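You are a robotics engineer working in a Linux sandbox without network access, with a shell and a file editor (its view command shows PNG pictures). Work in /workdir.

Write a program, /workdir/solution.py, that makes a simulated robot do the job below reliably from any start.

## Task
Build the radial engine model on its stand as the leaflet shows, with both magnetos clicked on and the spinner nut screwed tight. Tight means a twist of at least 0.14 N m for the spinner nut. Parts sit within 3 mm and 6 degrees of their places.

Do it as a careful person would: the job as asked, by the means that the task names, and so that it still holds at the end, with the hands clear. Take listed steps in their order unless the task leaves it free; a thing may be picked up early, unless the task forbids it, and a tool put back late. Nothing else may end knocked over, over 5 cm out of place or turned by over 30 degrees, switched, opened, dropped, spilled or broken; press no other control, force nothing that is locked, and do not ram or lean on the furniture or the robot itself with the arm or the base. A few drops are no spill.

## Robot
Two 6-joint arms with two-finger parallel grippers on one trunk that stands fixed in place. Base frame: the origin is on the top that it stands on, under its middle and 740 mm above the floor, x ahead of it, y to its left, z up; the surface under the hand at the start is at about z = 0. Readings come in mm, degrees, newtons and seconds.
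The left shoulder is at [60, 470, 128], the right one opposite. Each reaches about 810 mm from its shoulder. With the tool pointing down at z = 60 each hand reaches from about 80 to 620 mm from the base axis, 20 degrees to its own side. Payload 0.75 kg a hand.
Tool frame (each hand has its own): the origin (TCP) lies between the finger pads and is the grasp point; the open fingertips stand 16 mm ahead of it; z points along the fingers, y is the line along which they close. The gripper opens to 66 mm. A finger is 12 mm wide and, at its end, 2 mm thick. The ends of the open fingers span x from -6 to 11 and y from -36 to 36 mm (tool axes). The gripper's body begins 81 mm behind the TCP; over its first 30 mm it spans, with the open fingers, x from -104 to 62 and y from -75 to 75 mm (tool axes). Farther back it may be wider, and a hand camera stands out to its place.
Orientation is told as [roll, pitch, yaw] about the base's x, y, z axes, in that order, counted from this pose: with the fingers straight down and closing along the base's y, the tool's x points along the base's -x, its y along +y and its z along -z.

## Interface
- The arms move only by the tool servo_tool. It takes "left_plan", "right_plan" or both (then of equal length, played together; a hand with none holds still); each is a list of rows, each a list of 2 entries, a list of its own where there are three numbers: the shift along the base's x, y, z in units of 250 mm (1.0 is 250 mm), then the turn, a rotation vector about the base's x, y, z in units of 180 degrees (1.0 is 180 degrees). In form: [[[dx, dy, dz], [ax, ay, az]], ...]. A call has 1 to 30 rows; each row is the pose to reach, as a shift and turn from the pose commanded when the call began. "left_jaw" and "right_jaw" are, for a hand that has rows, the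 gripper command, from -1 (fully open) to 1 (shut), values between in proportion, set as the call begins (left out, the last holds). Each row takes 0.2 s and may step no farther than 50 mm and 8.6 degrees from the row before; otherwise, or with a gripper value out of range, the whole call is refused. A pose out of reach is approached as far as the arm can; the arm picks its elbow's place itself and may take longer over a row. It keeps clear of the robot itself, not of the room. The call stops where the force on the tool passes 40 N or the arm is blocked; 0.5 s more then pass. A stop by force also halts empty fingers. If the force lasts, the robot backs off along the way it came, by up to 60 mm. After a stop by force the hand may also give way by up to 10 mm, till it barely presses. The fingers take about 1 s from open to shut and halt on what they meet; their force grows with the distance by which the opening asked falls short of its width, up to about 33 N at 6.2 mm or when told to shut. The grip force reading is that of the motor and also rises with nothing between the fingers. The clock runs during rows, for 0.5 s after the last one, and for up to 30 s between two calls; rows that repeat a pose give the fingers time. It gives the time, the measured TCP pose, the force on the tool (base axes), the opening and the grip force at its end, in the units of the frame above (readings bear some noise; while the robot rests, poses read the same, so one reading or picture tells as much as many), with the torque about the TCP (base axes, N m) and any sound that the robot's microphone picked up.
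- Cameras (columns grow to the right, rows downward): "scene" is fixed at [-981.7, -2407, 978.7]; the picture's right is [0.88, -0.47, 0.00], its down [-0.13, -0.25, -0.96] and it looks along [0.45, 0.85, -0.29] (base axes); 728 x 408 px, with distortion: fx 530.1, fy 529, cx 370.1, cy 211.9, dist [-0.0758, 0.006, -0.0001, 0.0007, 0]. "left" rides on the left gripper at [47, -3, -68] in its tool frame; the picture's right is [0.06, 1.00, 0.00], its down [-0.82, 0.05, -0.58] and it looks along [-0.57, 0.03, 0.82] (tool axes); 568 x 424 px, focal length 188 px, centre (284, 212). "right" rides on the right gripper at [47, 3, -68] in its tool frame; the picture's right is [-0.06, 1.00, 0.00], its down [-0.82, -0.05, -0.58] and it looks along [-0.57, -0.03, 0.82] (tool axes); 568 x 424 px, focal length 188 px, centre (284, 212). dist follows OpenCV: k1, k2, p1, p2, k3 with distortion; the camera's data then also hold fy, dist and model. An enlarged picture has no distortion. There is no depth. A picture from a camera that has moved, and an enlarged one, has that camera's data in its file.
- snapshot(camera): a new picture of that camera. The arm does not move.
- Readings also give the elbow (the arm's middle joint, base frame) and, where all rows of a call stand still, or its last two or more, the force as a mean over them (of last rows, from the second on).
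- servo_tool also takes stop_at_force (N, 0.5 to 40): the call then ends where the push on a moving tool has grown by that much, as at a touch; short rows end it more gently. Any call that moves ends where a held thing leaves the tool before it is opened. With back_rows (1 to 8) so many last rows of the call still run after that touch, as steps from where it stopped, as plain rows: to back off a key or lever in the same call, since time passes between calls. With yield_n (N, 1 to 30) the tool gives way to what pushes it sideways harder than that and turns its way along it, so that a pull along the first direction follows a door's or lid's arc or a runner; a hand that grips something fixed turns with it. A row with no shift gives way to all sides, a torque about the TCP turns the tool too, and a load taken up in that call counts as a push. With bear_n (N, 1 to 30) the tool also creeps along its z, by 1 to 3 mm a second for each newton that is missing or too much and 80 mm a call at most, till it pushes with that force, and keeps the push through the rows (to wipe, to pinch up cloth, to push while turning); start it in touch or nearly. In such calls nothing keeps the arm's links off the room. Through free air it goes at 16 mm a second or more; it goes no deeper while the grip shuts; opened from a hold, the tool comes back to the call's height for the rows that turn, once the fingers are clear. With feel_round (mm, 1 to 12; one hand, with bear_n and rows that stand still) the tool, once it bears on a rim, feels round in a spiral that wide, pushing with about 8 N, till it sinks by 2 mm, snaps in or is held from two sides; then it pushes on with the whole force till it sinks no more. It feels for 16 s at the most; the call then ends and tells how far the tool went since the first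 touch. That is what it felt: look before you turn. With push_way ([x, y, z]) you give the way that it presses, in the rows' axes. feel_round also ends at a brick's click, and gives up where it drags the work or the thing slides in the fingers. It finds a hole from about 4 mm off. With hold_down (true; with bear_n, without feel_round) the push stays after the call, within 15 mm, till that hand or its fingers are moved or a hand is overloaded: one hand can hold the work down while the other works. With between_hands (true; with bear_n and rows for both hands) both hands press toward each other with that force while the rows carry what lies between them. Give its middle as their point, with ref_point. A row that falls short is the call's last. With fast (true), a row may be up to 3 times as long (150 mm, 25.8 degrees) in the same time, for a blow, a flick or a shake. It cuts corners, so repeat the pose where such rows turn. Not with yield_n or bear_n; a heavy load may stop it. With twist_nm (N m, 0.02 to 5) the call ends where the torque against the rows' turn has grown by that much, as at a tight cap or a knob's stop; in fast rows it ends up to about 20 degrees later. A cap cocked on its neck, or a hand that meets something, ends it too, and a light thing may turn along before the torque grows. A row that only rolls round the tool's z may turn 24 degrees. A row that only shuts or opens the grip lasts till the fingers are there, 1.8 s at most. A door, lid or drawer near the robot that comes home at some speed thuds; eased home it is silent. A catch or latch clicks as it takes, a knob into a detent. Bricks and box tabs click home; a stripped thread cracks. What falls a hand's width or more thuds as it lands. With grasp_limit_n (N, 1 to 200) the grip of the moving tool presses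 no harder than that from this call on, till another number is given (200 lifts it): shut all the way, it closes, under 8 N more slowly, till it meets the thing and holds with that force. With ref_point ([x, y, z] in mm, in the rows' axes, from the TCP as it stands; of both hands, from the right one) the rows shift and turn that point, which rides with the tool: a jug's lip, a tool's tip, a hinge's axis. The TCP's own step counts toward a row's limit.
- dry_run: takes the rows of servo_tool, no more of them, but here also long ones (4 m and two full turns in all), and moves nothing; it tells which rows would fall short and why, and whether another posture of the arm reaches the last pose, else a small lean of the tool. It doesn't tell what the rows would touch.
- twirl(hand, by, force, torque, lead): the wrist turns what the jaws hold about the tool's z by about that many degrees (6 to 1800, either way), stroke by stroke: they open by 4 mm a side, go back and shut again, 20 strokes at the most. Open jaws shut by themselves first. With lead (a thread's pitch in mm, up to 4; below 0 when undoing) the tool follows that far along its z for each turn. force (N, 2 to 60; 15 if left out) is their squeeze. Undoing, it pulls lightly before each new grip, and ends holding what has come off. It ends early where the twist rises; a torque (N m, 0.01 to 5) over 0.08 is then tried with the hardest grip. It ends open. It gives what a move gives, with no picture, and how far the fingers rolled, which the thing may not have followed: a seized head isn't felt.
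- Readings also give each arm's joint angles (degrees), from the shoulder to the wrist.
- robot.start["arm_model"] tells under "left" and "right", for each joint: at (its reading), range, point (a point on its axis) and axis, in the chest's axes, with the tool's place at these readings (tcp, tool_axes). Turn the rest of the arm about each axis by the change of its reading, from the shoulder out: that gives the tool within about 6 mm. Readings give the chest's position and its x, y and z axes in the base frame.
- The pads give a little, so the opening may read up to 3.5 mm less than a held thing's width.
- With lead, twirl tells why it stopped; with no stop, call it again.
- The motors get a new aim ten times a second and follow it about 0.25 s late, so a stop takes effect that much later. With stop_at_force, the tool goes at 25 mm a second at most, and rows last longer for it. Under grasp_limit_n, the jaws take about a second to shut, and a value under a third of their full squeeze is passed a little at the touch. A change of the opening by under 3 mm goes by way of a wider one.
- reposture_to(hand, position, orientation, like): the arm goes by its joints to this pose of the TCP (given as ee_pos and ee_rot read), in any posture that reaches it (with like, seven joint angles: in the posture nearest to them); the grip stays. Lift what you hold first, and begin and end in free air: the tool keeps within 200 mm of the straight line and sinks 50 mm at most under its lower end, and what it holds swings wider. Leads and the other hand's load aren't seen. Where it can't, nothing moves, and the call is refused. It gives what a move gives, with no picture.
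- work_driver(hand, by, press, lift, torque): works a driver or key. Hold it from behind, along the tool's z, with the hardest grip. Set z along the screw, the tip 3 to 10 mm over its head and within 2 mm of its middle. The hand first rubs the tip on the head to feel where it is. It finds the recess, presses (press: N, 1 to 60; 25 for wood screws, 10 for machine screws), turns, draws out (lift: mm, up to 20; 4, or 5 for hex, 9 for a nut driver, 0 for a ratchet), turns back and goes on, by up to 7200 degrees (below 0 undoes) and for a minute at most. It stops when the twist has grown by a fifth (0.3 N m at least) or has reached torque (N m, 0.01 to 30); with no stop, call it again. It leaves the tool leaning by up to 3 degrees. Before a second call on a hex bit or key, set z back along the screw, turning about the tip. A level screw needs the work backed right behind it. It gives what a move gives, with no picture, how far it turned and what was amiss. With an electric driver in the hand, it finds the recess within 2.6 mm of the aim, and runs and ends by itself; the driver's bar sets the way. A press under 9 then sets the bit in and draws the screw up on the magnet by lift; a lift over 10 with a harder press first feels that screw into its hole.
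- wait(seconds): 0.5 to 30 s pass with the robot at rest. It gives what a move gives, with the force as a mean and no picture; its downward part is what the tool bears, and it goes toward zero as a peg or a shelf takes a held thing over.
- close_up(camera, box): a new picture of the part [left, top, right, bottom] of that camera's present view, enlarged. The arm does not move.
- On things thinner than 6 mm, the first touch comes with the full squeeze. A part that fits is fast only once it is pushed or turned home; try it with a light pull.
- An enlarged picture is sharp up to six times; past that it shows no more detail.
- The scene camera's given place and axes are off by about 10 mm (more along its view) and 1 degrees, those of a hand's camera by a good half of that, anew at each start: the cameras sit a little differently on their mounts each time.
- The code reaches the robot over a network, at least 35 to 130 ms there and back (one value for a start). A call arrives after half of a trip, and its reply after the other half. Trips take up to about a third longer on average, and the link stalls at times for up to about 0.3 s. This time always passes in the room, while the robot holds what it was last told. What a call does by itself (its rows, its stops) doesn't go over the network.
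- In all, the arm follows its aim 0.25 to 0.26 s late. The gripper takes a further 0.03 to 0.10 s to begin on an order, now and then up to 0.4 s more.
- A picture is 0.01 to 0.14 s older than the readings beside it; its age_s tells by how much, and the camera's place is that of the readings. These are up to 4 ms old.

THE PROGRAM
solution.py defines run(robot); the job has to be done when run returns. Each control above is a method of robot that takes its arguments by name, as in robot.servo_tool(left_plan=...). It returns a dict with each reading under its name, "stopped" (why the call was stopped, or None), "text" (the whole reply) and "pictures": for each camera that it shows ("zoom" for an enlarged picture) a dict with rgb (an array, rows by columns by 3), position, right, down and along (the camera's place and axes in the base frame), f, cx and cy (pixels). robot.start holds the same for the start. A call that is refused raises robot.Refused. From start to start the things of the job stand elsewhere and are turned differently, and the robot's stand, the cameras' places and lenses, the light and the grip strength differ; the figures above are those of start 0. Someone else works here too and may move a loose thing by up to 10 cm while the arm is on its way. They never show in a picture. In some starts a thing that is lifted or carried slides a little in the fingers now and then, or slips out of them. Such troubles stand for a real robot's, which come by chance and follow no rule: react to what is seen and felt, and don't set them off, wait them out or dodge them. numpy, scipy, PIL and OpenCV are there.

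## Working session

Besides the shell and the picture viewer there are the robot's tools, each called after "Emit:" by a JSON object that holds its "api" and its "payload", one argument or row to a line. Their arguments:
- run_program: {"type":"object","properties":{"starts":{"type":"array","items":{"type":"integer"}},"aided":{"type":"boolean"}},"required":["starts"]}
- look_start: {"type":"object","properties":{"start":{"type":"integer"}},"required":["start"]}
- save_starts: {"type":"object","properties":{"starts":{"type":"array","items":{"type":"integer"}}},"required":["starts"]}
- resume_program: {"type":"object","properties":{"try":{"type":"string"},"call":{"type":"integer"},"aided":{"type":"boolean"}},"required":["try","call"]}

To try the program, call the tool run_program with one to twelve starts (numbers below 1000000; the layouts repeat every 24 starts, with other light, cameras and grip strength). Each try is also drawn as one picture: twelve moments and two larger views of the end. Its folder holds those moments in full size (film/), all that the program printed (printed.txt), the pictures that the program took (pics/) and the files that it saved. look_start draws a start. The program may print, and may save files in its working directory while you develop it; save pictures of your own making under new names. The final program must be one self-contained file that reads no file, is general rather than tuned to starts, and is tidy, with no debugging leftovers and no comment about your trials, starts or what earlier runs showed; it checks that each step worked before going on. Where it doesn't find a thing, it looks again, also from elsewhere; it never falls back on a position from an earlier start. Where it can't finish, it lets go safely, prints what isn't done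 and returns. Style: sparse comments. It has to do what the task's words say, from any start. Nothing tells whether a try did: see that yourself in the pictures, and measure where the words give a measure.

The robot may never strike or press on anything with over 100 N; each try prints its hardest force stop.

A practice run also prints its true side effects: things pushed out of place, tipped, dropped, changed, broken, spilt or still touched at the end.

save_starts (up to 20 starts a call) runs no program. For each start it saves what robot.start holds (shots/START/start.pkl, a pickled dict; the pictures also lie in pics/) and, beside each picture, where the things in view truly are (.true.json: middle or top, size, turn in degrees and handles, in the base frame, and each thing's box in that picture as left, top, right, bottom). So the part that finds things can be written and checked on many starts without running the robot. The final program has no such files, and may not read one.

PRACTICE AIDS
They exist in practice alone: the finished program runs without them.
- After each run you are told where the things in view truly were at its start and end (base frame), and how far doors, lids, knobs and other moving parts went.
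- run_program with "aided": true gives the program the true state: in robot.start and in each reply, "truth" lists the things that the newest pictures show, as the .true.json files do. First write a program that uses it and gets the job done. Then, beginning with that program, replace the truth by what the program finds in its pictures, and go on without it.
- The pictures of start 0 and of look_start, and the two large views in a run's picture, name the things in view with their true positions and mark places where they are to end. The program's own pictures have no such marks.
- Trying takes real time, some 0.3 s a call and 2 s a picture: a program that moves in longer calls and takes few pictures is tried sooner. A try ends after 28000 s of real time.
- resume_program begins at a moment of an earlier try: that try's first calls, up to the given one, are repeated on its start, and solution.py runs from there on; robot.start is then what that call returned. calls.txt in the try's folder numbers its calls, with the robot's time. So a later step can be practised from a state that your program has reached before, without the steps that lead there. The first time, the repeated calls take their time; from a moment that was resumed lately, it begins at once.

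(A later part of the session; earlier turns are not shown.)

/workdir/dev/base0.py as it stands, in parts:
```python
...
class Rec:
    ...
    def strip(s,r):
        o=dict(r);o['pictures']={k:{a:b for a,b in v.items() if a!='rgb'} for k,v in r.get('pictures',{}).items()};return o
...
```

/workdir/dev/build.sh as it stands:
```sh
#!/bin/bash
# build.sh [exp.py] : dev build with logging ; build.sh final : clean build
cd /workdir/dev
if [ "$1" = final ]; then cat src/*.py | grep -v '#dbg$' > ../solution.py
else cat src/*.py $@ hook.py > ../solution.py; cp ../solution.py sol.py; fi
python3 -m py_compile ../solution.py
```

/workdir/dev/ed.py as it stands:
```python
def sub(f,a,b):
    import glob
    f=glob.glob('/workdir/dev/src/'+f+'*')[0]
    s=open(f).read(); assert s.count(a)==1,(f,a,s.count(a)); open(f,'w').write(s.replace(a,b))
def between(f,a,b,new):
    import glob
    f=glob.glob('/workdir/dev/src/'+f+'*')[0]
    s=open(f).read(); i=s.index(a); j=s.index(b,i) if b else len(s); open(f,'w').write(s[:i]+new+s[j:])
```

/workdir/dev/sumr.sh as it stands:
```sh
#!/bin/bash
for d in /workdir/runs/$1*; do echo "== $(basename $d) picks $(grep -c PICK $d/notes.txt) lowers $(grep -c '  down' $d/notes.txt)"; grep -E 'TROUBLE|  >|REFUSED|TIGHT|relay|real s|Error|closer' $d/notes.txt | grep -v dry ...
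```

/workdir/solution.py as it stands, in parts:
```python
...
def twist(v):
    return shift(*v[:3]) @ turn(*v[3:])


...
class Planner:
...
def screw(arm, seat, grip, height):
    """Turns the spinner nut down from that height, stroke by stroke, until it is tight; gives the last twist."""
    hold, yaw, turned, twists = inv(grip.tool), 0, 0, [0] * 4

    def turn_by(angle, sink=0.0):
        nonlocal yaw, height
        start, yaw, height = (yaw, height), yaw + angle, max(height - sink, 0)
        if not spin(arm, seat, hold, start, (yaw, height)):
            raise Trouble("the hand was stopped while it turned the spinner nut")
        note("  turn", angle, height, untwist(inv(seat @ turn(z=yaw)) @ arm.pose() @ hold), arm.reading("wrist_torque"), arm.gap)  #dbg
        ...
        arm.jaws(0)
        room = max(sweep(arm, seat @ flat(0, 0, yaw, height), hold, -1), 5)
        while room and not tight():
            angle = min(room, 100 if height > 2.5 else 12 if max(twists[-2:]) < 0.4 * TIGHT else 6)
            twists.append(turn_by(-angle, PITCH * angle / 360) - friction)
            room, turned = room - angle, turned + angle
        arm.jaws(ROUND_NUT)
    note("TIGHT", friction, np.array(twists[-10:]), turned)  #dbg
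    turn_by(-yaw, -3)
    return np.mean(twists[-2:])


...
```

```bash
cd /workdir/runs; grep -E '  stand|PICK|grasp|  down' 042_start110/notes.txt | python3 -c "
import sys,re
for l in sys.stdin:
    if '  stand' in l:
        v=[float(x) for x in l.rsplit('[',1)[1].strip(' ]\n').split()]
        if max(abs(v[0]),abs(v[1]))<1.5: continue
    if 'grasp' in l: continue
    print(l[:150].rstrip())
"
```

```text
[c90 v25 t125] PICK exhaust ring 4.67 right 1.23 [ 414.3  -216.09]
[c113 v31 t201]   down exhaust ring 4.55 [-0.07  1.35  4.55  0.52 -0.05 -0.27]
[c117 v32 t207] PICK cylinder 1.63 left 0.00 [423.43 342.96]
[c140 v38 t258] PICK cylinder 3.00 left 2.00 [379.91 266.2 ]
[c150 v41 t277]   stand (0.77453476, 337) 0.76 [-2.37 -0.76 -0.08 -0.05 -0.06  0.65]
[c157 v44 t289]   down cylinder -0.56 [ 0.35 -0.04 -0.67 -0.02  0.22  0.07]
[c161 v45 t294] PICK cylinder 3.42 right 2.00 [170.    68.52]
[c183 v51 t347]   down cylinder -1.12 [ 0.01  0.17 -1.13 -0.22  0.03  0.06]
[c187 v52 t352] PICK cylinder 4.80 left 0.31 [314.21 391.94]
[c208 v58 t400]   down cylinder -0.24 [-0.19 -0.38 -0.62 -0.6   0.78  0.04]
[c212 v59 t406] PICK cylinder 2.99 left 2.00 [136.4  167.82]
[c231 v65 t444]   down cylinder -2.49 [ 0.56  0.16 -2.    0.82 -0.99  0.1 ]
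[c235 v66 t449] PICK cylinder 3.25 left 2.00 [162.94 250.93]
[c254 v72 t487]   down cylinder -1.69 [-0.32 -0.43 -1.24 -0.31 -0.91 -0.28]
[c258 v73 t492] PICK cylinder 3.35 left 2.00 [313.38 241.3 ]
[c276 v79 t527]   stand (0.52307963, 774) 0.78 [-1.12 -3.19 -0.08 -0.07  0.15 -1.68]
[c284 v82 t542]   down cylinder 1.45 [-0.07  0.61  0.6   0.45  1.73  0.05]
[c288 v83 t548] PICK cylinder 3.47 left 0.31 [459.04 245.98]
[c309 v89 t596]   down cylinder 1.11 [ 0.47  0.37  1.15  0.72 -0.07  0.11]
[c313 v90 t601] PICK cylinder 1.48 left 0.31 [286.16 470.87]
[c335 v96 t651]   down cylinder 1.16 [ 0.24 -0.32  0.78  0.03  0.78 -0.28]
[c339 v97 t656] PICK cylinder 2.62 left 1.23 [553.47 308.3 ]
[c358 v103 t695]   down cylinder 6.30 [-0.87  0.04  2.99 -1.    6.85 -0.01]
[c365 v106 t709]   down cylinder 0.89 [0.01 0.36 0.7  0.56 0.38 0.07]
[c369 v107 t714] PICK front crankcase 0.69 left 0.00 [140.41 -43.7 ]
[c392 v112 t759]   down front crankcase -0.08 [-0.18 -0.28 -0.08  0.26 -0.29  0.17]
[c396 v113 t765] PICK ignition ring 1.60 right 0.31 [ 129.5 -238.4]
[c415 v119 t805]   down ignition ring 1.76 [ 0.32 -0.61  1.76 -2.88  0.22  0.06]
[c420 v120 t812] PICK magneto 1.70 left 0.31 [ 195.07 -133.89]
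[c441 v123 t855] PICK magneto 1.93 right 0.31 [ 204.82 -200.89]
[c461 v128 t894] PICK magneto 3.41 right 2.42 [ 677.8  -252.21]
[c483 v133 t943] PICK gear housing 2.73 left 1.23 [162.75 363.2 ]
[c507 v138 t986]   down gear housing 0.79 [-1.29 -0.43  0.79 -0.3   0.98 -0.33]
[c511 v139 t991] PICK brass spacer 2.72 right 0.31 [ 571.19 -224.32]
[c531 v144 t1036]   down brass spacer 0.12 [-0.25 -0.08  0.12  0.26 -0.57  0.08]
[c535 v145 t1041] PICK propeller 0.95 left 0.00 [472.57  76.56]
[c552 v150 t1077]   down propeller 0.28 [ 0.02  0.32  0.28  0.95 -0.39 -0.11]
[c556 v151 t1082] PICK spinner nut 1.13 left 0.00 [423.53 422.96]
[c576 v157 t1122]   down spinner nut 7.55 [-0.31  0.45  7.55 -0.19  1.49 -0.09]
[c590 v159 t1157]   stand (0.42901954, 970) 0.72 [-2.53 -1.12  0.19 -0.05 -0.12 -0.12]
```

```bash
cd /workdir/runs; awk -F'[c ]' '($2>=100 && $2<=161) || ($2>=250 && $2<=284)|| ($2>=420 && $2<=441)' 042_start110/notes.txt | grep -v settle | cut -c1-170
```

```text
[c100 v28 t165]   stand (0.68712616, 321) 0.75 [-0.03  0.25 -0.15  0.1   0.1   0.02]
[c103 v29 t171]   held exhaust ring 12.40 0.76 [ 0.13  0.08 -0.    0.07  0.08  0.07]
[c104 v30 t171]   stand (0.58224434, 332) 0.78 [ 0.52  0.04  0.21 -0.04  0.    0.05]
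[c112 v30 t201]   lower 4.50 [-0.3   0.85  4.41  0.04  0.18 -0.09] [-0.7 -0.6  1.5] 12.10
[c113 v31 t201]   held exhaust ring 12.10 0.77 [ 0.01  0.2  -0.49 -0.16  0.48  0.25]
[c113 v31 t201]   down exhaust ring 4.55 [-0.07  1.35  4.55  0.52 -0.05 -0.27]
[c117 v32 t207]   seated exhaust ring 0.73 [ 1.5  -0.    0.57  0.23  0.16  0.03]
[c117 v32 t207] PICK cylinder 1.63 left 0.00 [423.43 342.96] 
[c120 v33 t216]   lying cylinder 0.39 [ 0.17 -0.17 -0.01 -0.08 -0.2  -0.57]
[c124 v33 t225]   grasp [-0.34  0.93  0.6  -0.03  0.21 -0.18] [-0.24  0.82  0.8  -0.03  0.21 -0.18] 26.20 20.0
[c126 v34 t227]   held cylinder 26.20 0.51 [-0.23  0.5  -0.26 -0.31  0.65  0.19]
[c126 v34 t227] DELIVER 1.05 [394.29  25.73  33.9 ]
[c129 v35 t235]   stand (0.69305474, 232) 0.72 [-0.39 -0.68  0.1  -0.01 -0.02  0.27]
[c132 v36 t240]   held cylinder 25.90 0.54 [ 0.56  0.09 10.39  0.27 10.59 -0.52]
[c133 v37 t240]   stand (0.5667854, 309) 0.76 [ 0.04  0.03  0.23 -0.03  0.04 -0.42]
[c133 v37 t240] DELIVER 0.17 [170.    68.52   0.  ]
[c135 v38 t249]   held cylinder 25.90 0.67 [-0.24 -0.1   1.17 -1.17 -0.75  0.17]
[c137 v38 t253]   lower -2.00 [-1.02 -1.55  1.22 -0.1   0.61  0.12] [-0.8  3.3  9.4] 25.80
[c140 v38 t258] PICK cylinder 3.00 left 2.00 [379.91 266.2 ] 
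[c142 v39 t261]   lying cylinder 0.47 [ 0.97 -0.08 -1.4   0.   -0.02 -0.13]
[c146 v39 t271]   grasp [-0.45 -0.13 -0.24  0.02 -0.05  0.1 ] [-0.22 -0.14  0.27  0.02 -0.05  0.1 ] 26.10 19.7
[c148 v40 t273]   held cylinder 26.10 0.50 [ 0.09  0.37 -0.42  0.68 -2.67  0.5 ]
[c148 v40 t273] DELIVER 1.23 [393.65  25.92  33.9 ]
[c150 v41 t277]   stand (0.77453476, 337) 0.76 [-2.37 -0.76 -0.08 -0.05 -0.06  0.65]
[c153 v42 t282]   held cylinder 26.10 0.43 [ 0.43  0.12  0.62 -1.02 -0.26 -0.27]
[c154 v43 t282]   stand (0.7270458, 190) 0.76 [ 0.04 -0.19  0.87  0.06  0.01 -0.13]
[c156 v43 t289]   lower -3.00 [ 0.48 -0.06 -0.79 -0.06 -0.08 -0.02] [-0.5  0.8  2.2] 26.10
[c157 v44 t289]   held cylinder 26.10 0.51 [ 0.06  0.04 -0.03 -0.03  0.3  -0.09]
[c157 v44 t289]   down cylinder -0.56 [ 0.35 -0.04 -0.67 -0.02  0.22  0.07]
[c161 v45 t294]   seated cylinder 0.47 [ 0.06 -0.16 -1.27  0.06  2.23  0.1 ]
[c161 v45 t294] PICK cylinder 3.42 right 2.00 [170.    68.52] 
[c250 v70 t480]   held cylinder 26.10 0.45 [ 0.06  0.02  0.12 -0.58 -0.1  -0.3 ]
[c251 v71 t480]   stand (0.58599955, 305) 0.76 [-0.09  0.11  0.34 -0.    0.11  0.02]
[c253 v71 t487]   lower -3.00 [-0.88 -0.34 -0.32 -0.07  0.16 -0.35] [ 0.  -0.8  8.3] 26.10
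[c254 v72 t487]   held cylinder 26.10 0.48 [-0.35 -0.01  0.59  0.26 -1.07 -0.07]
[c254 v72 t487]   down cylinder -1.69 [-0.32 -0.43 -1.24 -0.31 -0.91 -0.28]
[c258 v73 t492]   seated cylinder 0.41 [-0.15 -0.31 -0.58  0.13  0.49 -0.28]
[c258 v73 t492] PICK cylinder 3.35 left 2.00 [313.38 241.3 ] 
[c261 v74 t497]   lying cylinder 0.49 [-0.98  0.37 -1.86 -0.    0.11  0.24]
[c265 v74 t506]   grasp [-0.05 -0.08  0.1   0.03 -0.12  0.13] [-0.05 -0.09  0.6   0.13 -0.01  0.03] 26.10 19.8
[c267 v75 t508]   held cylinder 26.10 0.50 [ 0.5   0.43 -0.77  0.48 -1.79  0.07]
[c267 v75 t508] DELIVER 0.59 [304.72 -24.35  33.9 ]
[c270 v76 t518]   stand (0.56647587, 847) 0.77 [ 0.02  1.01 -0.42 -0.    0.02 -0.05]
[c273 v77 t522]   held cylinder 26.00 0.49 [ -1.19   0.09  10.04   0.69 -27.74   0.33]
[c274 v78 t522]   stand (0.47895387, 414) 0.75 [-0.18  0.25 -0.04 -0.05 -0.02  0.08]
[c274 v78 t522] DELIVER 0.79 [279.58   6.5   33.9 ]
[c276 v79 t527]   stand (0.52307963, 774) 0.78 [-1.12 -3.19 -0.08 -0.07  0.15 -1.68]
[c279 v80 t531]   held cylinder 26.20 0.70 [-0.48 -0.09  1.11 -0.97  0.68  0.18]
[c280 v81 t531]   stand (0.62305677, 774) 0.77 [ 0.35 -0.1   0.25  0.02  0.31  0.11]
[c283 v81 t542]   lower -3.00 [0.37 0.61 1.01 0.16 0.23 0.02] [-0.6 -2.1  7.7] 26.20
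[c284 v82 t542]   held cylinder 26.20 0.65 [-0.6  -0.11  0.8  -0.26  1.5  -0.17]
[c284 v82 t542]   down cylinder 1.45 [-0.07  0.61  0.6   0.45  1.73  0.05]
[c420 v120 t812]   seated ignition ring 0.54 [ 0.76 -0.77 -3.8   0.53  0.13  0.17]
[c420 v120 t812] PICK magneto 1.70 left 0.31 [ 195.07 -133.89] 
[c424 v121 t827]   lying magneto 0.77 [ 0.17  1.7  -0.13  0.01 -0.01  0.03]
[c428 v121 t836]   grasp [ 0.69  0.06  1.13 -0.1  -0.08  0.04] [ 1.59 -0.43  1.88  0.08 -0.07 -0.06] 0.10 14.5
[c430 v121 t841] TROUBLE the fingers did not shut on the magneto as they should
[c441 v123 t855] magneto [(0.86, 4, array([ 205., -201.]))]
[c441 v123 t855] PICK magneto 1.93 right 0.31 [ 204.82 -200.89] 
```

```bash
cd /workdir/dev; cat > /tmp/e.py <<'E'
from ed import *
sub('80','until it is tight; gives the last twist."""','until it is tight; gives the twist reached."""')
sub('80','''    turn_by(-yaw, -3)
    return np.mean(twists[-2:])''','''    turn_by(-yaw, -3)
    return np.mean(sorted(twists[-5:])[-2:])''')
E
PYTHONPATH=. python3 /tmp/e.py; ./build.sh final; python3 lint.py; awk 'length>120' ../solution.py; ./build.sh; grep -h TIGHT ../runs/03[3-5]*/notes.txt | cut -d' ' -f4-
```

```text
unused def run
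undefined ['refusal', 'trouble']
TIGHT 0.08 [ 0.02  0.05  0.03 -0.01 -0.04  0.01 -0.03  0.04  0.21  0.29] 1872
TIGHT 0.07 [ 0.03  0.03 -0.01 -0.01  0.   -0.02  0.09  0.19  0.21  0.24] 1872
TIGHT 0.07 [0.03 0.02 0.01 0.04 0.02 0.01 0.06 0.15 0.22 0.24] 1866
TIGHT 0.07 [0.07 0.05 0.03 0.07 0.02 0.05 0.05 0.21 0.23 0.28] 1866
TIGHT 0.09 [ 0.01  0.07  0.02 -0.02  0.01 -0.02  0.    0.12  0.21  0.28] 1866
TIGHT 0.08 [ 0.03  0.01  0.01  0.02  0.02 -0.01  0.03  0.15  0.2   0.29] 1866
TIGHT 0.09 [0.01 0.04 0.04 0.   0.01 0.02 0.04 0.07 0.18 0.28] 1860
TIGHT 0.07 [0.01 0.02 0.01 0.03 0.11 0.09 0.1  0.16 0.21 0.3 ] 1956
TIGHT 0.05 [0.04 0.03 0.04 0.04 0.03 0.11 0.13 0.19 0.25 0.23] 1878
TIGHT 0.05 [ 0.07  0.08  0.01  0.01 -0.   -0.    0.1   0.12  0.23  0.24] 1860
TIGHT 0.09 [ 0.03  0.03 -0.03  0.   -0.02  0.06  0.2   0.18  0.17  0.23] 1872
TIGHT 0.09 [0.01 0.   0.02 0.04 0.02 0.11 0.15 0.19 0.23 0.28] 1878
TIGHT 0.07 [-0.   -0.01 -0.   -0.    0.01  0.12  0.14  0.2   0.24  0.26] 1878
TIGHT 0.08 [0.06 0.04 0.03 0.04 0.   0.03 0.   0.07 0.2  0.31] 1860
TIGHT 0.05 [0.04 0.01 0.06 0.03 0.03 0.01 0.12 0.14 0.24 0.26] 1872
TIGHT 0.06 [0.05 0.04 0.02 0.04 0.05 0.21 0.19 0.13 0.25 0.25] 2058
TIGHT 0.09 [0.01 0.02 0.   0.04 0.02 0.06 0.06 0.14 0.2  0.27] 1866
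TIGHT 0.07 [0.02 0.02 0.01 0.01 0.03 0.   0.04 0.18 0.21 0.3 ] 1866
TIGHT 0.08 [ 0.01  0.02  0.04  0.03 -0.01  0.01  0.1   0.14  0.2   0.24] 1860
TIGHT 0.08 [ 0.01  0.01  0.01 -0.01  0.03  0.01  0.05  0.08  0.23  0.27] 1872
TIGHT 0.07 [ 0.03  0.05 -0.   -0.    0.02  0.02  0.11  0.17  0.25  0.26] 1872
TIGHT 0.07 [0.01 0.01 0.02 0.06 0.03 0.12 0.16 0.19 0.24 0.27] 1878
TIGHT 0.08 [0.03 0.01 0.02 0.05 0.   0.01 0.07 0.18 0.25 0.26] 1878
TIGHT 0.06 [0.02 0.06 0.01 0.05 0.01 0.06 0.18 0.18 0.26 0.36] 1872
TIGHT 0.09 [-0.    0.02  0.01  0.05  0.03  0.02 -0.    0.09  0.22  0.26] 1872
TIGHT 0.07 [ 0.02 -0.    0.04 -0.04 -0.    0.02  0.02  0.16  0.2   0.26] 1866
TIGHT 0.08 [0.04 0.05 0.04 0.01 0.04 0.01 0.01 0.08 0.21 0.26] 1860
TIGHT 0.07 [ 0.04  0.04  0.01  0.04  0.01 -0.   -0.    0.21  0.21  0.27] 1866
TIGHT 0.07 [0.04 0.06 0.04 0.06 0.02 0.02 0.03 0.13 0.22 0.24] 1866
```

Emit:
{"api": "run_program", "payload": {
  "starts": [116,117,118,119,120,121,122,123,124,125]
}}

```text
start 116: the program ran to its end; ended at 1274 s after 645 calls; force stops 0; side effects: none; picture: runs/043_start116/film.png
truly, at the start (base frame, mm): engine stand middle [330.0, 80.0, 69.0], turned -90.0 degrees; exhaust ring middle [421.0, -141.0, 6.0], turned -87.0 degrees; engine cylinder middle [286.0, 376.0, 15.0], turned 60.0 degrees; engine cylinder middle [382.0, 499.0, 15.0], turned 71.0 degrees; engine cylinder middle [123.0, 92.0, 15.0], turned 33.0 degrees; engine cylinder middle [314.0, 236.0, 15.0], turned -13.0 degrees; engine cylinder middle [187.0, 181.0, 15.0], turned 45.0 degrees; engine cylinder middle [247.0, 503.0, 15.0], turned -80.0 degrees; engine cylinder middle [429.0, 222.0, 15.0], turned -17.0 degrees; engine cylinder middle [421.0, 345.0, 15.0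], turned -175.0 degrees; engine cylinder middle [461.0, 439.0, 15.0], turned -180.0 degrees; front crankcase middle [144.0, -7.0, 15.0], turned 5.0 degrees; ignition ring middle [218.0, -207.0, 10.0], turned -37.0 degrees; gear housing middle [149.0, 316.0, 11.0], turned 73.0 degrees; brass spacer middle [585.0, -333.0, 6.0], turned -108.0 degrees; wooden propeller middle [502.0, 153.0, 7.0], turned -91.0 degrees
truly, at the end (base frame, mm): engine stand middle [330.0, 80.0, 69.0], turned -90.0 degrees; exhaust ring middle [330.0, 80.0, 28.0], turned -57.0 degrees; engine cylinder middle [376.0, 117.0, 49.0], turned 40.0 degrees; engine cylinder middle [275.0, 59.0, 49.0], turned -160.0 degrees; engine cylinder middle [341.0, 22.0, 49.0], turned -80.0 degrees; engine cylinder middle [275.0, 99.0, 49.0], turned 160.0 degrees; engine cylinder middle [301.0, 29.0, 49.0], turned -120.0 degrees; engine cylinder middle [341.0, 137.0, 49.0], turned 80.0 degrees; engine cylinder middle [301.0, 131.0, 49.0], turned 120.0 degrees; engine cylinder middle [375.0, 41.0, 49.0], turned -40.0 degrees; engine cylinder middle [390.0, 79.0, 49.0], turned 0.0 degrees; front crankcase middle [330.0, 79.0, 67.0], turned 90.0 degrees; ignition ring middle [331.0, 81.0, 70.0], turned 90.0 degrees; gear housing middle [331.0, 79.0, 93.0], turned 74.0 degrees; brass spacer middle [330.0, 79.0, 110.0], turned -56.0 degrees; wooden propeller middle [331.0, 79.0, 123.0], turned -90.0 degrees
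The engine is built, and the spinner nut is tightened to about 0.25 N m.

start 117: the program ran to its end; ended at 1414 s after 715 calls; force stops 0; side effects: none; picture: runs/043_start117/film.png
truly, at the start (base frame, mm): engine stand middle [320.0, 72.0, 69.0], turned -87.0 degrees; exhaust ring middle [431.0, -146.0, 6.0], turned -94.0 degrees; engine cylinder middle [365.0, 458.0, 15.0], turned 164.0 degrees; engine cylinder middle [161.0, 149.0, 15.0], turned 3.0 degrees; engine cylinder middle [527.0, 437.0, 15.0], turned 43.0 degrees; engine cylinder middle [138.0, 27.0, 15.0], turned -109.0 degrees; engine cylinder middle [63.0, 273.0, 15.0], turned 77.0 degrees; engine cylinder middle [420.0, 379.0, 15.0], turned -97.0 degrees; engine cylinder middle [471.0, 318.0, 15.0], turned -88.0 degrees; engine cylinder middle [283.0, 217.0, 15.0], turned 155.0 degrees; engine cylinder middle [376.0, 241.0, 15.0], turned -97.0 degrees; front crankcase middle [263.0, -92.0, 15.0], turned -83.0 degrees; ignition ring middle [235.0, -258.0, 10.0], turned 156.0 degrees; gear housing middle [553.0, 353.0, 11.0], turned 132.0 degrees; brass spacer middle [413.0, -312.0, 6.0], turned -38.0 degrees; wooden propeller middle [448.0, 135.0, 7.0], turned -91.0 degrees
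truly, at the end (base frame, mm): engine stand middle [281.0, 54.0, 69.0], turned -88.0 degrees; exhaust ring middle [281.0, 54.0, 28.0], turned -65.0 degrees; engine cylinder middle [293.0, -4.0, 49.0], turned -78.0 degrees; engine cylinder middle [290.0, 112.0, 49.0], turned 82.0 degrees; engine cylinder middle [250.0, 104.0, 49.0], turned 121.0 degrees; engine cylinder middle [226.0, 72.0, 49.0], turned 162.0 degrees; engine cylinder middle [328.0, 17.0, 49.0], turned -39.0 degrees; engine cylinder middle [253.0, 2.0, 49.0], turned -118.0 degrees; engine cylinder middle [226.0, 31.0, 49.0], turned -158.0 degrees; engine cylinder middle [340.0, 56.0, 49.0], turned 2.0 degrees; engine cylinder middle [325.0, 93.0, 49.0], turned 42.0 degrees; front crankcase middle [281.0, 54.0, 67.0], turned -89.0 degrees; ignition ring middle [282.0, 55.0, 70.0], turned -88.0 degrees; gear housing middle [282.0, 54.0, 93.0], turned 88.0 degrees; wooden propeller middle [282.0, 54.0, 123.0], turned -88.0 degrees; magneto middle [282.0, 25.0, 79.0], turned -6.0 degrees
Setback: the stand is not where it was seen.
Setback: the spinner nut lies too near the robot.
The engine is built, and the spinner nut is tightened to about 0.30 N m.

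start 118: the program ran to its end; ended at 1293 s after 635 calls; force stops 0; side effects: none; picture: runs/043_start118/film.png
truly, at the start (base frame, mm): engine stand middle [222.0, 60.0, 69.0], turned -8.0 degrees; exhaust ring middle [412.0, -224.0, 6.0], turned -102.0 degrees; engine cylinder middle [254.0, 215.0, 15.0], turned 163.0 degrees; engine cylinder middle [416.0, 489.0, 15.0], turned -112.0 degrees; engine cylinder middle [123.0, 317.0, 15.0], turned -4.0 degrees; engine cylinder middle [400.0, 23.0, 15.0], turned 103.0 degrees; engine cylinder middle [253.0, 416.0, 15.0], turned -118.0 degrees; engine cylinder middle [509.0, 402.0, 15.0], turned 53.0 degrees; engine cylinder middle [459.0, 165.0, 15.0], turned 3.0 degrees; engine cylinder middle [379.0, 370.0, 15.0], turned -20.0 degrees; engine cylinder middle [467.0, 275.0, 15.0], turned 108.0 degrees; front crankcase middle [208.0, -114.0, 15.0], turned -63.0 degrees; ignition ring middle [180.0, -312.0, 10.0], turned 123.0 degrees; gear housing middle [375.0, 260.0, 11.0], turned 128.0 degrees; wooden propeller middle [474.0, 21.0, 7.0], turned -102.0 degrees; magneto middle [636.0, -256.0, 11.0], turned -60.0 degrees
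truly, at the end (base frame, mm): engine stand middle [222.0, 60.0, 69.0], turned -8.0 degrees; exhaust ring middle [222.0, 60.0, 28.0], turned -70.0 degrees; engine cylinder middle [231.0, 118.0, 49.0], turned 82.0 degrees; engine cylinder middle [168.0, 38.0, 49.0], turned -158.0 degrees; engine cylinder middle [269.0, 24.0, 49.0], turned -38.0 degrees; engine cylinder middle [235.0, 3.0, 49.0], turned -78.0 degrees; engine cylinder middle [281.0, 62.0, 49.0], turned 2.0 degrees; engine cylinder middle [266.0, 99.0, 49.0], turned 41.0 degrees; engine cylinder middle [166.0, 78.0, 49.0], turned 162.0 degrees; engine cylinder middle [191.0, 110.0, 49.0], turned 122.0 degrees; engine cylinder middle [195.0, 8.0, 49.0], turned -118.0 degrees; front crankcase middle [223.0, 60.0, 67.0], turned -8.0 degrees; ignition ring middle [222.0, 61.0, 70.0], turned 172.0 degrees; gear housing middle [223.0, 60.0, 93.0], turned 106.0 degrees; wooden propeller middle [223.0, 60.0, 123.0], turned -8.0 degrees; magneto middle [194.0, 64.0, 79.0], turned -81.0 degrees
The engine is built, and the spinner nut is tightened to about 0.23 N m.

start 119: the program ran to its end; ended at 1266 s after 650 calls; force stops 0; side effects: none; picture: runs/043_start119/film.png
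truly, at the start (base frame, mm): engine stand middle [330.0, 80.0, 69.0], turned -90.0 degrees; exhaust ring middle [391.0, -164.0, 6.0], turned -98.0 degrees; engine cylinder middle [258.0, 235.0, 15.0], turned 2.0 degrees; engine cylinder middle [173.0, 147.0, 15.0], turned -107.0 degrees; engine cylinder middle [289.0, 397.0, 15.0], turned -9.0 degrees; engine cylinder middle [413.0, 462.0, 15.0], turned 39.0 degrees; engine cylinder middle [232.0, 316.0, 15.0], turned 94.0 degrees; engine cylinder middle [345.0, 281.0, 15.0], turned 60.0 degrees; engine cylinder middle [445.0, 262.0, 15.0], turned 125.0 degrees; engine cylinder middle [515.0, 385.0, 15.0], turned 36.0 degrees; front crankcase middle [158.0, 26.0, 15.0], turned 137.0 degrees; ignition ring middle [167.0, -146.0, 10.0], turned 21.0 degrees; brass spacer middle [542.0, -208.0, 6.0], turned 113.0 degrees; wooden propeller middle [478.0, 96.0, 7.0], turned -97.0 degrees; magneto middle [261.0, -226.0, 11.0], turned 14.0 degrees; magneto middle [294.0, -329.0, 11.0], turned -21.0 degrees
truly, at the end (base frame, mm): engine stand middle [330.0, 80.0, 69.0], turned -90.0 degrees; exhaust ring middle [329.0, 80.0, 28.0], turned -59.0 degrees; engine cylinder middle [376.0, 117.0, 49.0], turned 39.0 degrees; engine cylinder middle [275.0, 101.0, 49.0], turned 159.0 degrees; engine cylinder middle [275.0, 60.0, 49.0], turned -160.0 degrees; engine cylinder middle [341.0, 138.0, 49.0], turned 79.0 degrees; engine cylinder middle [340.0, 22.0, 49.0], turned -81.0 degrees; engine cylinder middle [301.0, 29.0, 49.0], turned -120.0 degrees; engine cylinder middle [389.0, 80.0, 49.0], turned 0.0 degrees; engine cylinder middle [375.0, 41.0, 49.0], turned -41.0 degrees; engine cylinder middle [301.0, 131.0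, 49.0], turned 120.0 degrees; front crankcase middle [330.0, 80.0, 67.0], turned 90.0 degrees; ignition ring middle [331.0, 80.0, 70.0], turned 90.0 degrees; gear housing middle [331.0, 79.0, 93.0], turned 80.0 degrees; brass spacer middle [331.0, 80.0, 110.0], turned 137.0 degrees; wooden propeller middle [330.0, 79.0, 123.0], turned -90.0 degrees
Setback: the cylinder lies too near the robot.
Setback: the cylinder lies too near the robot.
Setback: the cylinder lies too near the robot.
The engine is built, and the spinner nut is tightened to about 0.22 N m.

start 120: the program ran to its end; ended at 1609 s after 795 calls; force stops 0; side effects: none; picture: runs/043_start120/film.png
truly, at the start (base frame, mm): engine stand middle [325.0, 164.0, 69.0], turned -90.0 degrees; exhaust ring middle [430.0, -30.0, 6.0], turned -90.0 degrees; engine cylinder middle [284.0, 329.0, 15.0], turned -80.0 degrees; engine cylinder middle [187.0, 339.0, 15.0], turned -174.0 degrees; engine cylinder middle [479.0, 388.0, 15.0], turned -58.0 degrees; engine cylinder middle [171.0, 262.0, 15.0], turned 154.0 degrees; engine cylinder middle [589.0, 458.0, 15.0], turned 160.0 degrees; engine cylinder middle [317.0, 527.0, 15.0], turned 111.0 degrees; engine cylinder middle [412.0, 500.0, 15.0], turned 122.0 degrees; engine cylinder middle [413.0, 388.0, 15.0], turned -82.0 degrees; engine cylinder middle [181.0, 411.0, 15.0], turned -110.0 degrees; front crankcase middle [126.0, 55.0, 15.0], turned 109.0 degrees; ignition ring middle [135.0, -139.0, 10.0], turned 58.0 degrees; gear housing middle [356.0, 355.0, 11.0], turned 176.0 degrees; brass spacer middle [429.0, -268.0, 6.0], turned -94.0 degrees; wooden propeller middle [454.0, 189.0, 7.0], turned -88.0 degrees
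truly, at the end (base frame, mm): engine stand middle [325.0, 165.0, 69.0], turned -90.0 degrees; exhaust ring middle [325.0, 165.0, 28.0], turned -80.0 degrees; engine cylinder middle [270.0, 185.0, 49.0], turned 160.0 degrees; engine cylinder middle [335.0, 107.0, 49.0], turned -80.0 degrees; engine cylinder middle [296.0, 216.0, 49.0], turned 120.0 degrees; engine cylinder middle [295.0, 114.0, 49.0], turned -119.0 degrees; engine cylinder middle [384.0, 164.0, 49.0], turned -1.0 degrees; engine cylinder middle [270.0, 145.0, 49.0], turned -160.0 degrees; engine cylinder middle [370.0, 202.0, 49.0], turned 40.0 degrees; engine cylinder middle [336.0, 223.0, 49.0], turned 80.0 degrees; engine cylinder middle [370.0, 127.0, 49.0], turned -40.0 degrees; front crankcase middle [325.0, 165.0, 67.0], turned 90.0 degrees; ignition ring middle [325.0, 166.0, 70.0], turned 90.0 degrees; gear housing middle [325.0, 164.0, 93.0], turned 133.0 degrees; brass spacer middle [325.0, 165.0, 110.0], turned -7.0 degrees; wooden propeller middle [325.0, 165.0, 123.0], turned -89.0 degrees
Setback: the cylinder is not where it was.
Setback: the left hand has no clear way.
Setback: the cylinder lies too near the robot.
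Setback: the cylinder lies too near the robot.
The engine is built, and the spinner nut is tightened to about 0.32 N m.

start 121: the program ran to its end; ended at 1332 s after 664 calls; force stops 0; side effects: none; picture: runs/043_start121/film.png
truly, at the start (base frame, mm): engine stand middle [322.0, 81.0, 69.0], turned -177.0 degrees; exhaust ring middle [430.0, -130.0, 6.0], turned -90.0 degrees; engine cylinder middle [110.0, 277.0, 15.0], turned 62.0 degrees; engine cylinder middle [348.0, 227.0, 15.0], turned -158.0 degrees; engine cylinder middle [469.0, 241.0, 15.0], turned 0.0 degrees; engine cylinder middle [123.0, 196.0, 15.0], turned 3.0 degrees; engine cylinder middle [567.0, 328.0, 15.0], turned 12.0 degrees; engine cylinder middle [208.0, 368.0, 15.0], turned 29.0 degrees; engine cylinder middle [131.0, 115.0, 15.0], turned 28.0 degrees; engine cylinder middle [424.0, 432.0, 15.0], turned -91.0 degrees; engine cylinder middle [318.0, 365.0, 15.0], turned 98.0 degrees; front crankcase middle [143.0, -67.0, 15.0], turned 26.0 degrees; ignition ring middle [247.0, -253.0, 10.0], turned -79.0 degrees; gear housing middle [254.0, 256.0, 11.0], turned 126.0 degrees; brass spacer middle [572.0, -279.0, 6.0], turned 88.0 degrees; wooden propeller middle [500.0, 90.0, 7.0], turned -89.0 degrees
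truly, at the end (base frame, mm): engine stand middle [321.0, 83.0, 69.0], turned -176.0 degrees; exhaust ring middle [322.0, 84.0, 28.0], turned -81.0 degrees; engine cylinder middle [286.0, 35.0, 49.0], turned -126.0 degrees; engine cylinder middle [325.0, 24.0, 49.0], turned -86.0 degrees; engine cylinder middle [370.0, 116.0, 49.0], turned 34.0 degrees; engine cylinder middle [338.0, 140.0, 49.0], turned 73.0 degrees; engine cylinder middle [297.0, 137.0, 49.0], turned 114.0 degrees; engine cylinder middle [264.0, 69.0, 49.0], turned -166.0 degrees; engine cylinder middle [362.0, 41.0, 49.0], turned -47.0 degrees; engine cylinder middle [268.0, 109.0, 49.0], turned 154.0 degrees; engine cylinder middle [380.0, 77.0, 49.0], turned -7.0 degrees; front crankcase middle [321.0, 83.0, 67.0], turned 4.0 degrees; ignition ring middle [320.0, 84.0, 70.0], turned 4.0 degrees; gear housing middle [322.0, 83.0, 93.0], turned 130.0 degrees; brass spacer middle [321.0, 83.0, 110.0], turned 130.0 degrees; wooden propeller middle [321.0, 83.0, 123.0], turned 4.0 degrees
The engine is built, and the spinner nut is tightened to about 0.24 N m.

start 122: the program ran to its end; ended at 1429 s after 719 calls; force stops 0; side effects: none; picture: runs/043_start122/film.png
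truly, at the start (base frame, mm): engine stand middle [351.0, 71.0, 69.0], turned -93.0 degrees; exhaust ring middle [430.0, -130.0, 6.0], turned -90.0 degrees; engine cylinder middle [162.0, 162.0, 15.0], turned -67.0 degrees; engine cylinder middle [150.0, 66.0, 15.0], turned 50.0 degrees; engine cylinder middle [389.0, 545.0, 15.0], turned 157.0 degrees; engine cylinder middle [151.0, 283.0, 15.0], turned 172.0 degrees; engine cylinder middle [244.0, 246.0, 15.0], turned 18.0 degrees; engine cylinder middle [325.0, 377.0, 15.0], turned 88.0 degrees; engine cylinder middle [378.0, 279.0, 15.0], turned 12.0 degrees; engine cylinder middle [588.0, 348.0, 15.0], turned -162.0 degrees; engine cylinder middle [485.0, 257.0, 15.0], turned 124.0 degrees; front crankcase middle [167.0, -84.0, 15.0], turned -60.0 degrees; ignition ring middle [163.0, -253.0, 10.0], turned 121.0 degrees; gear housing middle [268.0, 358.0, 11.0], turned -144.0 degrees; brass spacer middle [571.0, -249.0, 6.0], turned 54.0 degrees; wooden propeller middle [487.0, 75.0, 7.0], turned -92.0 degrees
truly, at the end (base frame, mm): engine stand middle [351.0, 71.0, 69.0], turned -93.0 degrees; exhaust ring middle [351.0, 72.0, 28.0], turned -78.0 degrees; engine cylinder middle [325.0, 124.0, 49.0], turned 117.0 degrees; engine cylinder middle [319.0, 22.0, 49.0], turned -123.0 degrees; engine cylinder middle [410.0, 68.0, 49.0], turned -3.0 degrees; engine cylinder middle [295.0, 54.0, 49.0], turned -163.0 degrees; engine cylinder middle [365.0, 128.0, 49.0], turned 77.0 degrees; engine cylinder middle [398.0, 106.0, 49.0], turned 37.0 degrees; engine cylinder middle [297.0, 94.0, 49.0], turned 157.0 degrees; engine cylinder middle [394.0, 31.0, 49.0], turned -43.0 degrees; engine cylinder middle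 [358.0, 13.0, 49.0], turned -83.0 degrees; front crankcase middle [351.0, 72.0, 67.0], turned -94.0 degrees; ignition ring middle [351.0, 72.0, 70.0], turned -93.0 degrees; gear housing middle [352.0, 71.0, 93.0], turned -163.0 degrees; brass spacer middle [352.0, 72.0, 110.0], turned 91.0 degrees; wooden propeller middle [351.0, 71.0, 123.0], turned 86.0 degrees
Setback: the spinner nut lies too near the robot.
Setback: the spinner nut lies too near the robot.
Setback: the spinner nut lies too near the robot.
The engine is built, and the spinner nut is tightened to about 0.26 N m.

start 123: the program ran to its end; ended at 1350 s after 672 calls; force stops 0; side effects: none; picture: runs/043_start123/film.png
truly, at the start (base frame, mm): engine stand middle [330.0, 130.0, 69.0], turned -90.0 degrees; exhaust ring middle [430.0, -80.0, 6.0], turned -90.0 degrees; engine cylinder middle [150.0, 101.0, 15.0], turned -3.0 degrees; engine cylinder middle [231.0, 271.0, 15.0], turned 13.0 degrees; engine cylinder middle [134.0, 179.0, 15.0], turned 25.0 degrees; engine cylinder middle [345.0, 358.0, 15.0], turned 130.0 degrees; engine cylinder middle [296.0, 566.0, 15.0], turned 157.0 degrees; engine cylinder middle [440.0, 305.0, 15.0], turned 131.0 degrees; engine cylinder middle [129.0, 354.0, 15.0], turned -175.0 degrees; engine cylinder middle [580.0, 480.0, 15.0], turned -109.0 degrees; engine cylinder middle [331.0, 475.0, 15.0], turned -37.0 degrees; front crankcase middle [201.0, -34.0, 15.0], turned -174.0 degrees; ignition ring middle [253.0, -163.0, 10.0], turned -87.0 degrees; gear housing middle [230.0, 461.0, 11.0], turned 165.0 degrees; brass spacer middle [363.0, -252.0, 6.0], turned 134.0 degrees; wooden propeller middle [499.0, 129.0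, 7.0], turned -88.0 degrees
truly, at the end (base frame, mm): engine stand middle [329.0, 131.0, 69.0], turned -90.0 degrees; exhaust ring middle [329.0, 131.0, 28.0], turned -59.0 degrees; engine cylinder middle [340.0, 189.0, 49.0], turned 80.0 degrees; engine cylinder middle [274.0, 151.0, 49.0], turned 161.0 degrees; engine cylinder middle [275.0, 110.0, 49.0], turned -159.0 degrees; engine cylinder middle [340.0, 73.0, 49.0], turned -79.0 degrees; engine cylinder middle [301.0, 80.0, 49.0], turned -119.0 degrees; engine cylinder middle [388.0, 132.0, 49.0], turned 1.0 degrees; engine cylinder middle [375.0, 94.0, 49.0], turned -40.0 degrees; engine cylinder middle [375.0, 169.0, 49.0], turned 40.0 degrees; engine cylinder middle [299.0, 182.0, 49.0], turned 121.0 degrees; front crankcase middle [329.0, 132.0, 67.0], turned -90.0 degrees; ignition ring middle [330.0, 131.0, 70.0], turned -89.0 degrees; gear housing middle [330.0, 131.0, 93.0], turned 120.0 degrees; brass spacer middle [330.0, 131.0, 110.0], turned 50.0 degrees; wooden propeller middle [330.0, 131.0, 123.0], turned -89.0 degrees
Setback: the cylinder is not where it was.
The engine is built, and the spinner nut is tightened to about 0.23 N m.

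start 124: the program ran to its end; ended at 1504 s after 747 calls; force stops 0; side effects: none; picture: runs/043_start124/film.png
truly, at the start (base frame, mm): engine stand middle [342.0, 28.0, 69.0], turned -89.0 degrees; exhaust ring middle [415.0, -224.0, 6.0], turned -93.0 degrees; engine cylinder middle [121.0, 105.0, 15.0], turned -20.0 degrees; engine cylinder middle [241.0, 381.0, 15.0], turned -71.0 degrees; engine cylinder middle [253.0, 282.0, 15.0], turned 145.0 degrees; engine cylinder middle [259.0, 192.0, 15.0], turned -167.0 degrees; engine cylinder middle [184.0, -3.0, 15.0], turned -90.0 degrees; engine cylinder middle [103.0, 250.0, 15.0], turned -105.0 degrees; engine cylinder middle [394.0, 151.0, 15.0], turned 6.0 degrees; engine cylinder middle [343.0, 270.0, 15.0], turned 73.0 degrees; engine cylinder middle [504.0, 374.0, 15.0], turned -85.0 degrees; front crankcase middle [260.0, -129.0, 15.0], turned -103.0 degrees; ignition ring middle [217.0, -279.0, 10.0], turned -44.0 degrees; gear housing middle [169.0, 214.0, 11.0], turned -123.0 degrees; brass spacer middle [599.0, -257.0, 6.0], turned -110.0 degrees; wooden propeller middle [471.0, -8.0, 7.0], turned -89.0 degrees
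truly, at the end (base frame, mm): engine stand middle [342.0, 29.0, 69.0], turned -89.0 degrees; exhaust ring middle [342.0, 29.0, 28.0], turned -79.0 degrees; engine cylinder middle [388.0, -8.0, 49.0], turned -39.0 degrees; engine cylinder middle [352.0, 87.0, 49.0], turned 80.0 degrees; engine cylinder middle [401.0, 29.0, 49.0], turned 0.0 degrees; engine cylinder middle [353.0, -30.0, 49.0], turned -79.0 degrees; engine cylinder middle [287.0, 48.0, 49.0], turned 160.0 degrees; engine cylinder middle [313.0, 79.0, 49.0], turned 120.0 degrees; engine cylinder middle [287.0, 8.0, 49.0], turned -160.0 degrees; engine cylinder middle [313.0, -23.0, 49.0], turned -120.0 degrees; engine cylinder middle [387.0, 67.0, 49.0], turned 40.0 degrees; front crankcase middle [342.0, 28.0, 67.0], turned -89.0 degrees; ignition ring middle [341.0, 29.0, 70.0], turned 91.0 degrees; gear housing middle [342.0, 29.0, 93.0], turned -120.0 degrees; brass spacer middle [343.0, 29.0, 110.0], turned -63.0 degrees; wooden propeller middle [343.0, 29.0, 123.0], turned -88.0 degrees
Setback: the cylinder is not where it was.
The engine is built, and the spinner nut is tightened to about 0.26 N m.

start 125: the program ran to its end; ended at 1335 s after 691 calls; force stops 0; side effects: none; picture: runs/043_start125/film.png
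truly, at the start (base frame, mm): engine stand middle [314.0, 117.0, 69.0], turned 92.0 degrees; exhaust ring middle [421.0, -115.0, 6.0], turned -97.0 degrees; engine cylinder middle [272.0, -38.0, 15.0], turned -74.0 degrees; engine cylinder middle [158.0, 185.0, 15.0], turned 124.0 degrees; engine cylinder middle [401.0, 502.0, 15.0], turned -9.0 degrees; engine cylinder middle [358.0, 376.0, 15.0], turned 21.0 degrees; engine cylinder middle [455.0, 293.0, 15.0], turned -143.0 degrees; engine cylinder middle [204.0, 421.0, 15.0], turned -112.0 degrees; engine cylinder middle [113.0, 322.0, 15.0], turned -179.0 degrees; engine cylinder middle [352.0, 246.0, 15.0], turned 177.0 degrees; engine cylinder middle [259.0, 291.0, 15.0], turned -3.0 degrees; front crankcase middle [188.0, -93.0, 15.0], turned -96.0 degrees; ignition ring middle [159.0, -242.0, 10.0], turned 2.0 degrees; gear housing middle [366.0, 303.0, 11.0], turned 127.0 degrees; brass spacer middle [371.0, -298.0, 6.0], turned 177.0 degrees; wooden propeller middle [496.0, 109.0, 7.0], turned 94.0 degrees
truly, at the end (base frame, mm): engine stand middle [313.0, 119.0, 69.0], turned 92.0 degrees; exhaust ring middle [313.0, 119.0, 28.0], turned -88.0 degrees; engine cylinder middle [269.0, 80.0, 49.0], turned -138.0 degrees; engine cylinder middle [344.0, 69.0, 49.0], turned -58.0 degrees; engine cylinder middle [266.0, 155.0, 49.0], turned 143.0 degrees; engine cylinder middle [300.0, 176.0, 49.0], turned 102.0 degrees; engine cylinder middle [368.0, 140.0, 49.0], turned 21.0 degrees; engine cylinder middle [305.0, 60.0, 49.0], turned -98.0 degrees; engine cylinder middle [369.0, 100.0, 49.0], turned -18.0 degrees; engine cylinder middle [254.0, 116.0, 49.0], turned -178.0 degrees; engine cylinder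 middle [341.0, 170.0, 49.0], turned 61.0 degrees; front crankcase middle [313.0, 119.0, 67.0], turned -89.0 degrees; ignition ring middle [314.0, 118.0, 70.0], turned 92.0 degrees; gear housing middle [313.0, 118.0, 93.0], turned 104.0 degrees; wooden propeller middle [313.0, 118.0, 123.0], turned 92.0 degrees; spinner nut middle [313.0, 119.0, 145.0], turned 41.0 degrees
Setback: the ignition ring is not in the fingers.
The engine is built, and the spinner nut is tightened to about 0.23 N m.
```

```bash
cd /workdir/dev; ./sumr.sh 043 150 | grep -v -E 'real s|relay'; cd ../runs; grep -n -E 'no clear way' -B12 -A8 043_start120/notes.txt | grep -v settle | cut -c1-200; for d in 04[1-3]*; do echo -n "$d:$(grep -c 'heard: snap' $d/notes.txt) "; done; grep -h -o 'heard: [a-z ,]*' 04[1-3]*/notes.txt | sort | uniq -c
```

```text
== 043_start116 picks 19 lowers 17
[c638 v150 t1262] TIGHT 0.07 [ 0.03  0.01  0.01  0.04 -0.    0.01  0.07  0.16  0.25  0.26] 1866
== 043_start117 picks 20 lowers 18
[c15 v5 t26] TROUBLE the stand is not where it was seen
[c563 v149 t1112] TROUBLE the spinner nut lies too near the robot
[c707 v158 t1397] TIGHT 0.07 [0.   0.06 0.01 0.   0.03 0.12 0.18 0.16 0.27 0.33] 2034
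== 043_start118 picks 18 lowers 16
[c372 v102 t734]   > servo_tool None right hand out of reach, approached as far as the arm can: row 4 (row 4: the arm would meet the robot's body; sho
[c628 v145 t1281] TIGHT 0.09 [ 0.05  0.04  0.05 -0.01  0.03  0.02  0.05  0.18  0.22  0.25] 1866
== 043_start119 picks 22 lowers 16
[c299 v86 t554] TROUBLE the cylinder lies too near the robot
[c301 v86 t556] TROUBLE the cylinder lies too near the robot
[c303 v86 t559] TROUBLE the cylinder lies too near the robot
[c643 v146 t1254] TIGHT 0.08 [ 0.03  0.03  0.01  0.02  0.01  0.04 -0.01  0.03  0.2   0.24] 1860
== 043_start120 picks 29 lowers 22
[c152 v41 t278] TROUBLE the cylinder is not where it was
[c266 v77 t489] TROUBLE the left hand has no clear way
[c348 v99 t667] TROUBLE the cylinder lies too near the robot
[c350 v99 t669] TROUBLE the cylinder lies too near the robot
[c788 v185 t1597] TIGHT 0.08 [0.   0.02 0.   0.02 0.03 0.1  0.12 0.19 0.24 0.4 ] 1878
== 043_start121 picks 18 lowers 19
[c657 v152 t1319] TIGHT 0.05 [ 0.05  0.03  0.06  0.03 -0.    0.06  0.01  0.18  0.2   0.29] 1866
== 043_start122 picks 24 lowers 18
[c575 v152 t1135] TROUBLE the spinner nut lies too near the robot
[c577 v152 t1138] TROUBLE the spinner nut lies too near the robot
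[c579 v152 t1142] TROUBLE the spinner nut lies too near the robot
[c712 v161 t1417] TIGHT 0.05 [0.03 0.03 0.08 0.01 0.04 0.07 0.13 0.24 0.17 0.27] 1896
== 043_start123 picks 21 lowers 16
[c169 v51 t322] TROUBLE the cylinder is not where it was
[c665 v156 t1338] TIGHT 0.07 [ 0.03  0.05  0.01  0.01 -0.    0.02  0.05  0.07  0.18  0.28] 1872
== 043_start124 picks 21 lowers 20
[c166 v44 t291] TROUBLE the cylinder is not where it was
[c740 v166 t1492] TIGHT 0.06 [0.02 0.07 0.04 0.04 0.05 0.11 0.11 0.19 0.23 0.29] 1878
== 043_start125 picks 22 lowers 16
[c402 v109 t741]   > servo_tool stopped in row 8 (left hand): the held thing left the tool; the commanded pose is now the measured one stopped in row 
[c403 v109 t742] TROUBLE the ignition ring is not in the fingers
[c684 v155 t1324] TIGHT 0.07 [-0.   -0.    0.04  0.01  0.02  0.05  0.02  0.05  0.2   0.26] 1860
142-[c252 v72 t460]   held cylinder 25.60 0.52 [ 0.12 -0.   -0.98 -0.74 -1.83  0.41]
143-[c252 v72 t460] DELIVER 0.49 [269.1 145.1  33.9]
144-[c255 v73 t472]   stand (0.59215903, 729) 0.71 [-0.74  0.2  -0.41  0.06 -0.06 -0.17]
145-[c258 v74 t476]   held cylinder 25.60 0.57 [-0.04 -0.1  -0.02  0.06 -0.32  0.16]
146-[c259 v75 t476]   stand (0.5871862, 431) 0.73 [-0.22 -0.13  0.48 -0.1  -0.05  0.24]
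149-[c261 v75 t483]   lower -3.00 [ 0.61  0.32 -0.86 -0.27 -0.23  0.26] [-1.4  2.3  8.7] 25.60
150-[c262 v76 t483]   held cylinder 25.60 0.62 [ 0.1  -0.1  -0.11  0.27  0.49  0.11]
151-[c262 v76 t483]   down cylinder -0.49 [ 0.41  0.19 -0.61 -0.55  0.25  0.16]
152-[c266 v77 t489]   seated cylinder 0.40 [ 0.    0.31 -0.41  0.07  0.4   0.69]
153-[c266 v77 t489] PICK cylinder 2.78 left 2.00 [410.17 500.66] 
154:[c266 v77 t489] TROUBLE the left hand has no clear way
155-[c266 v77 t489] PICK cylinder 3.10 left 2.31 [410.17 500.66] 
156-[c270 v78 t514]   lying cylinder 0.49 [-0.11 -0.33 -1.26  0.1  -0.09 -0.23]
159-[c274 v78 t523]   grasp [ 0.09  0.55  0.03 -0.18  0.1   0.34] [-0.1   1.36  0.9  -0.22  0.1   0.53] 26.10 33.3
160-[c276 v79 t525]   held cylinder 26.10 0.56 [ 0.7  -0.38 -0.66 -0.55 -4.6  -0.14]
161-[c276 v79 t525] DELIVER 0.37 [370.23 204.2   33.9 ]
162-[c278 v80 t530]   stand (0.5631782, 943) 0.73 [ 1.42 -0.68 -0.53 -0.08 -0.12 -0.04]
041_start100:2 041_start101:2 041_start102:2 041_start103:2 041_start104:2 041_start105:2 041_start96:2 041_start97:2 041_start98:2 041_start99:2 042_start106:2 042_start107:2 042_start108:2 042_start109:2 042_start110:2 042_start111:2 042_start112:2 042_start113:2 042_start114:2 042_start115:2 043_start116:2 043_start117:2 043_start118:2 043_start119:2 043_start120:2 043_start121:2 043_start122:2 043_start123:2 043_start124:2 043_start125:2      60 heard: snap
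```

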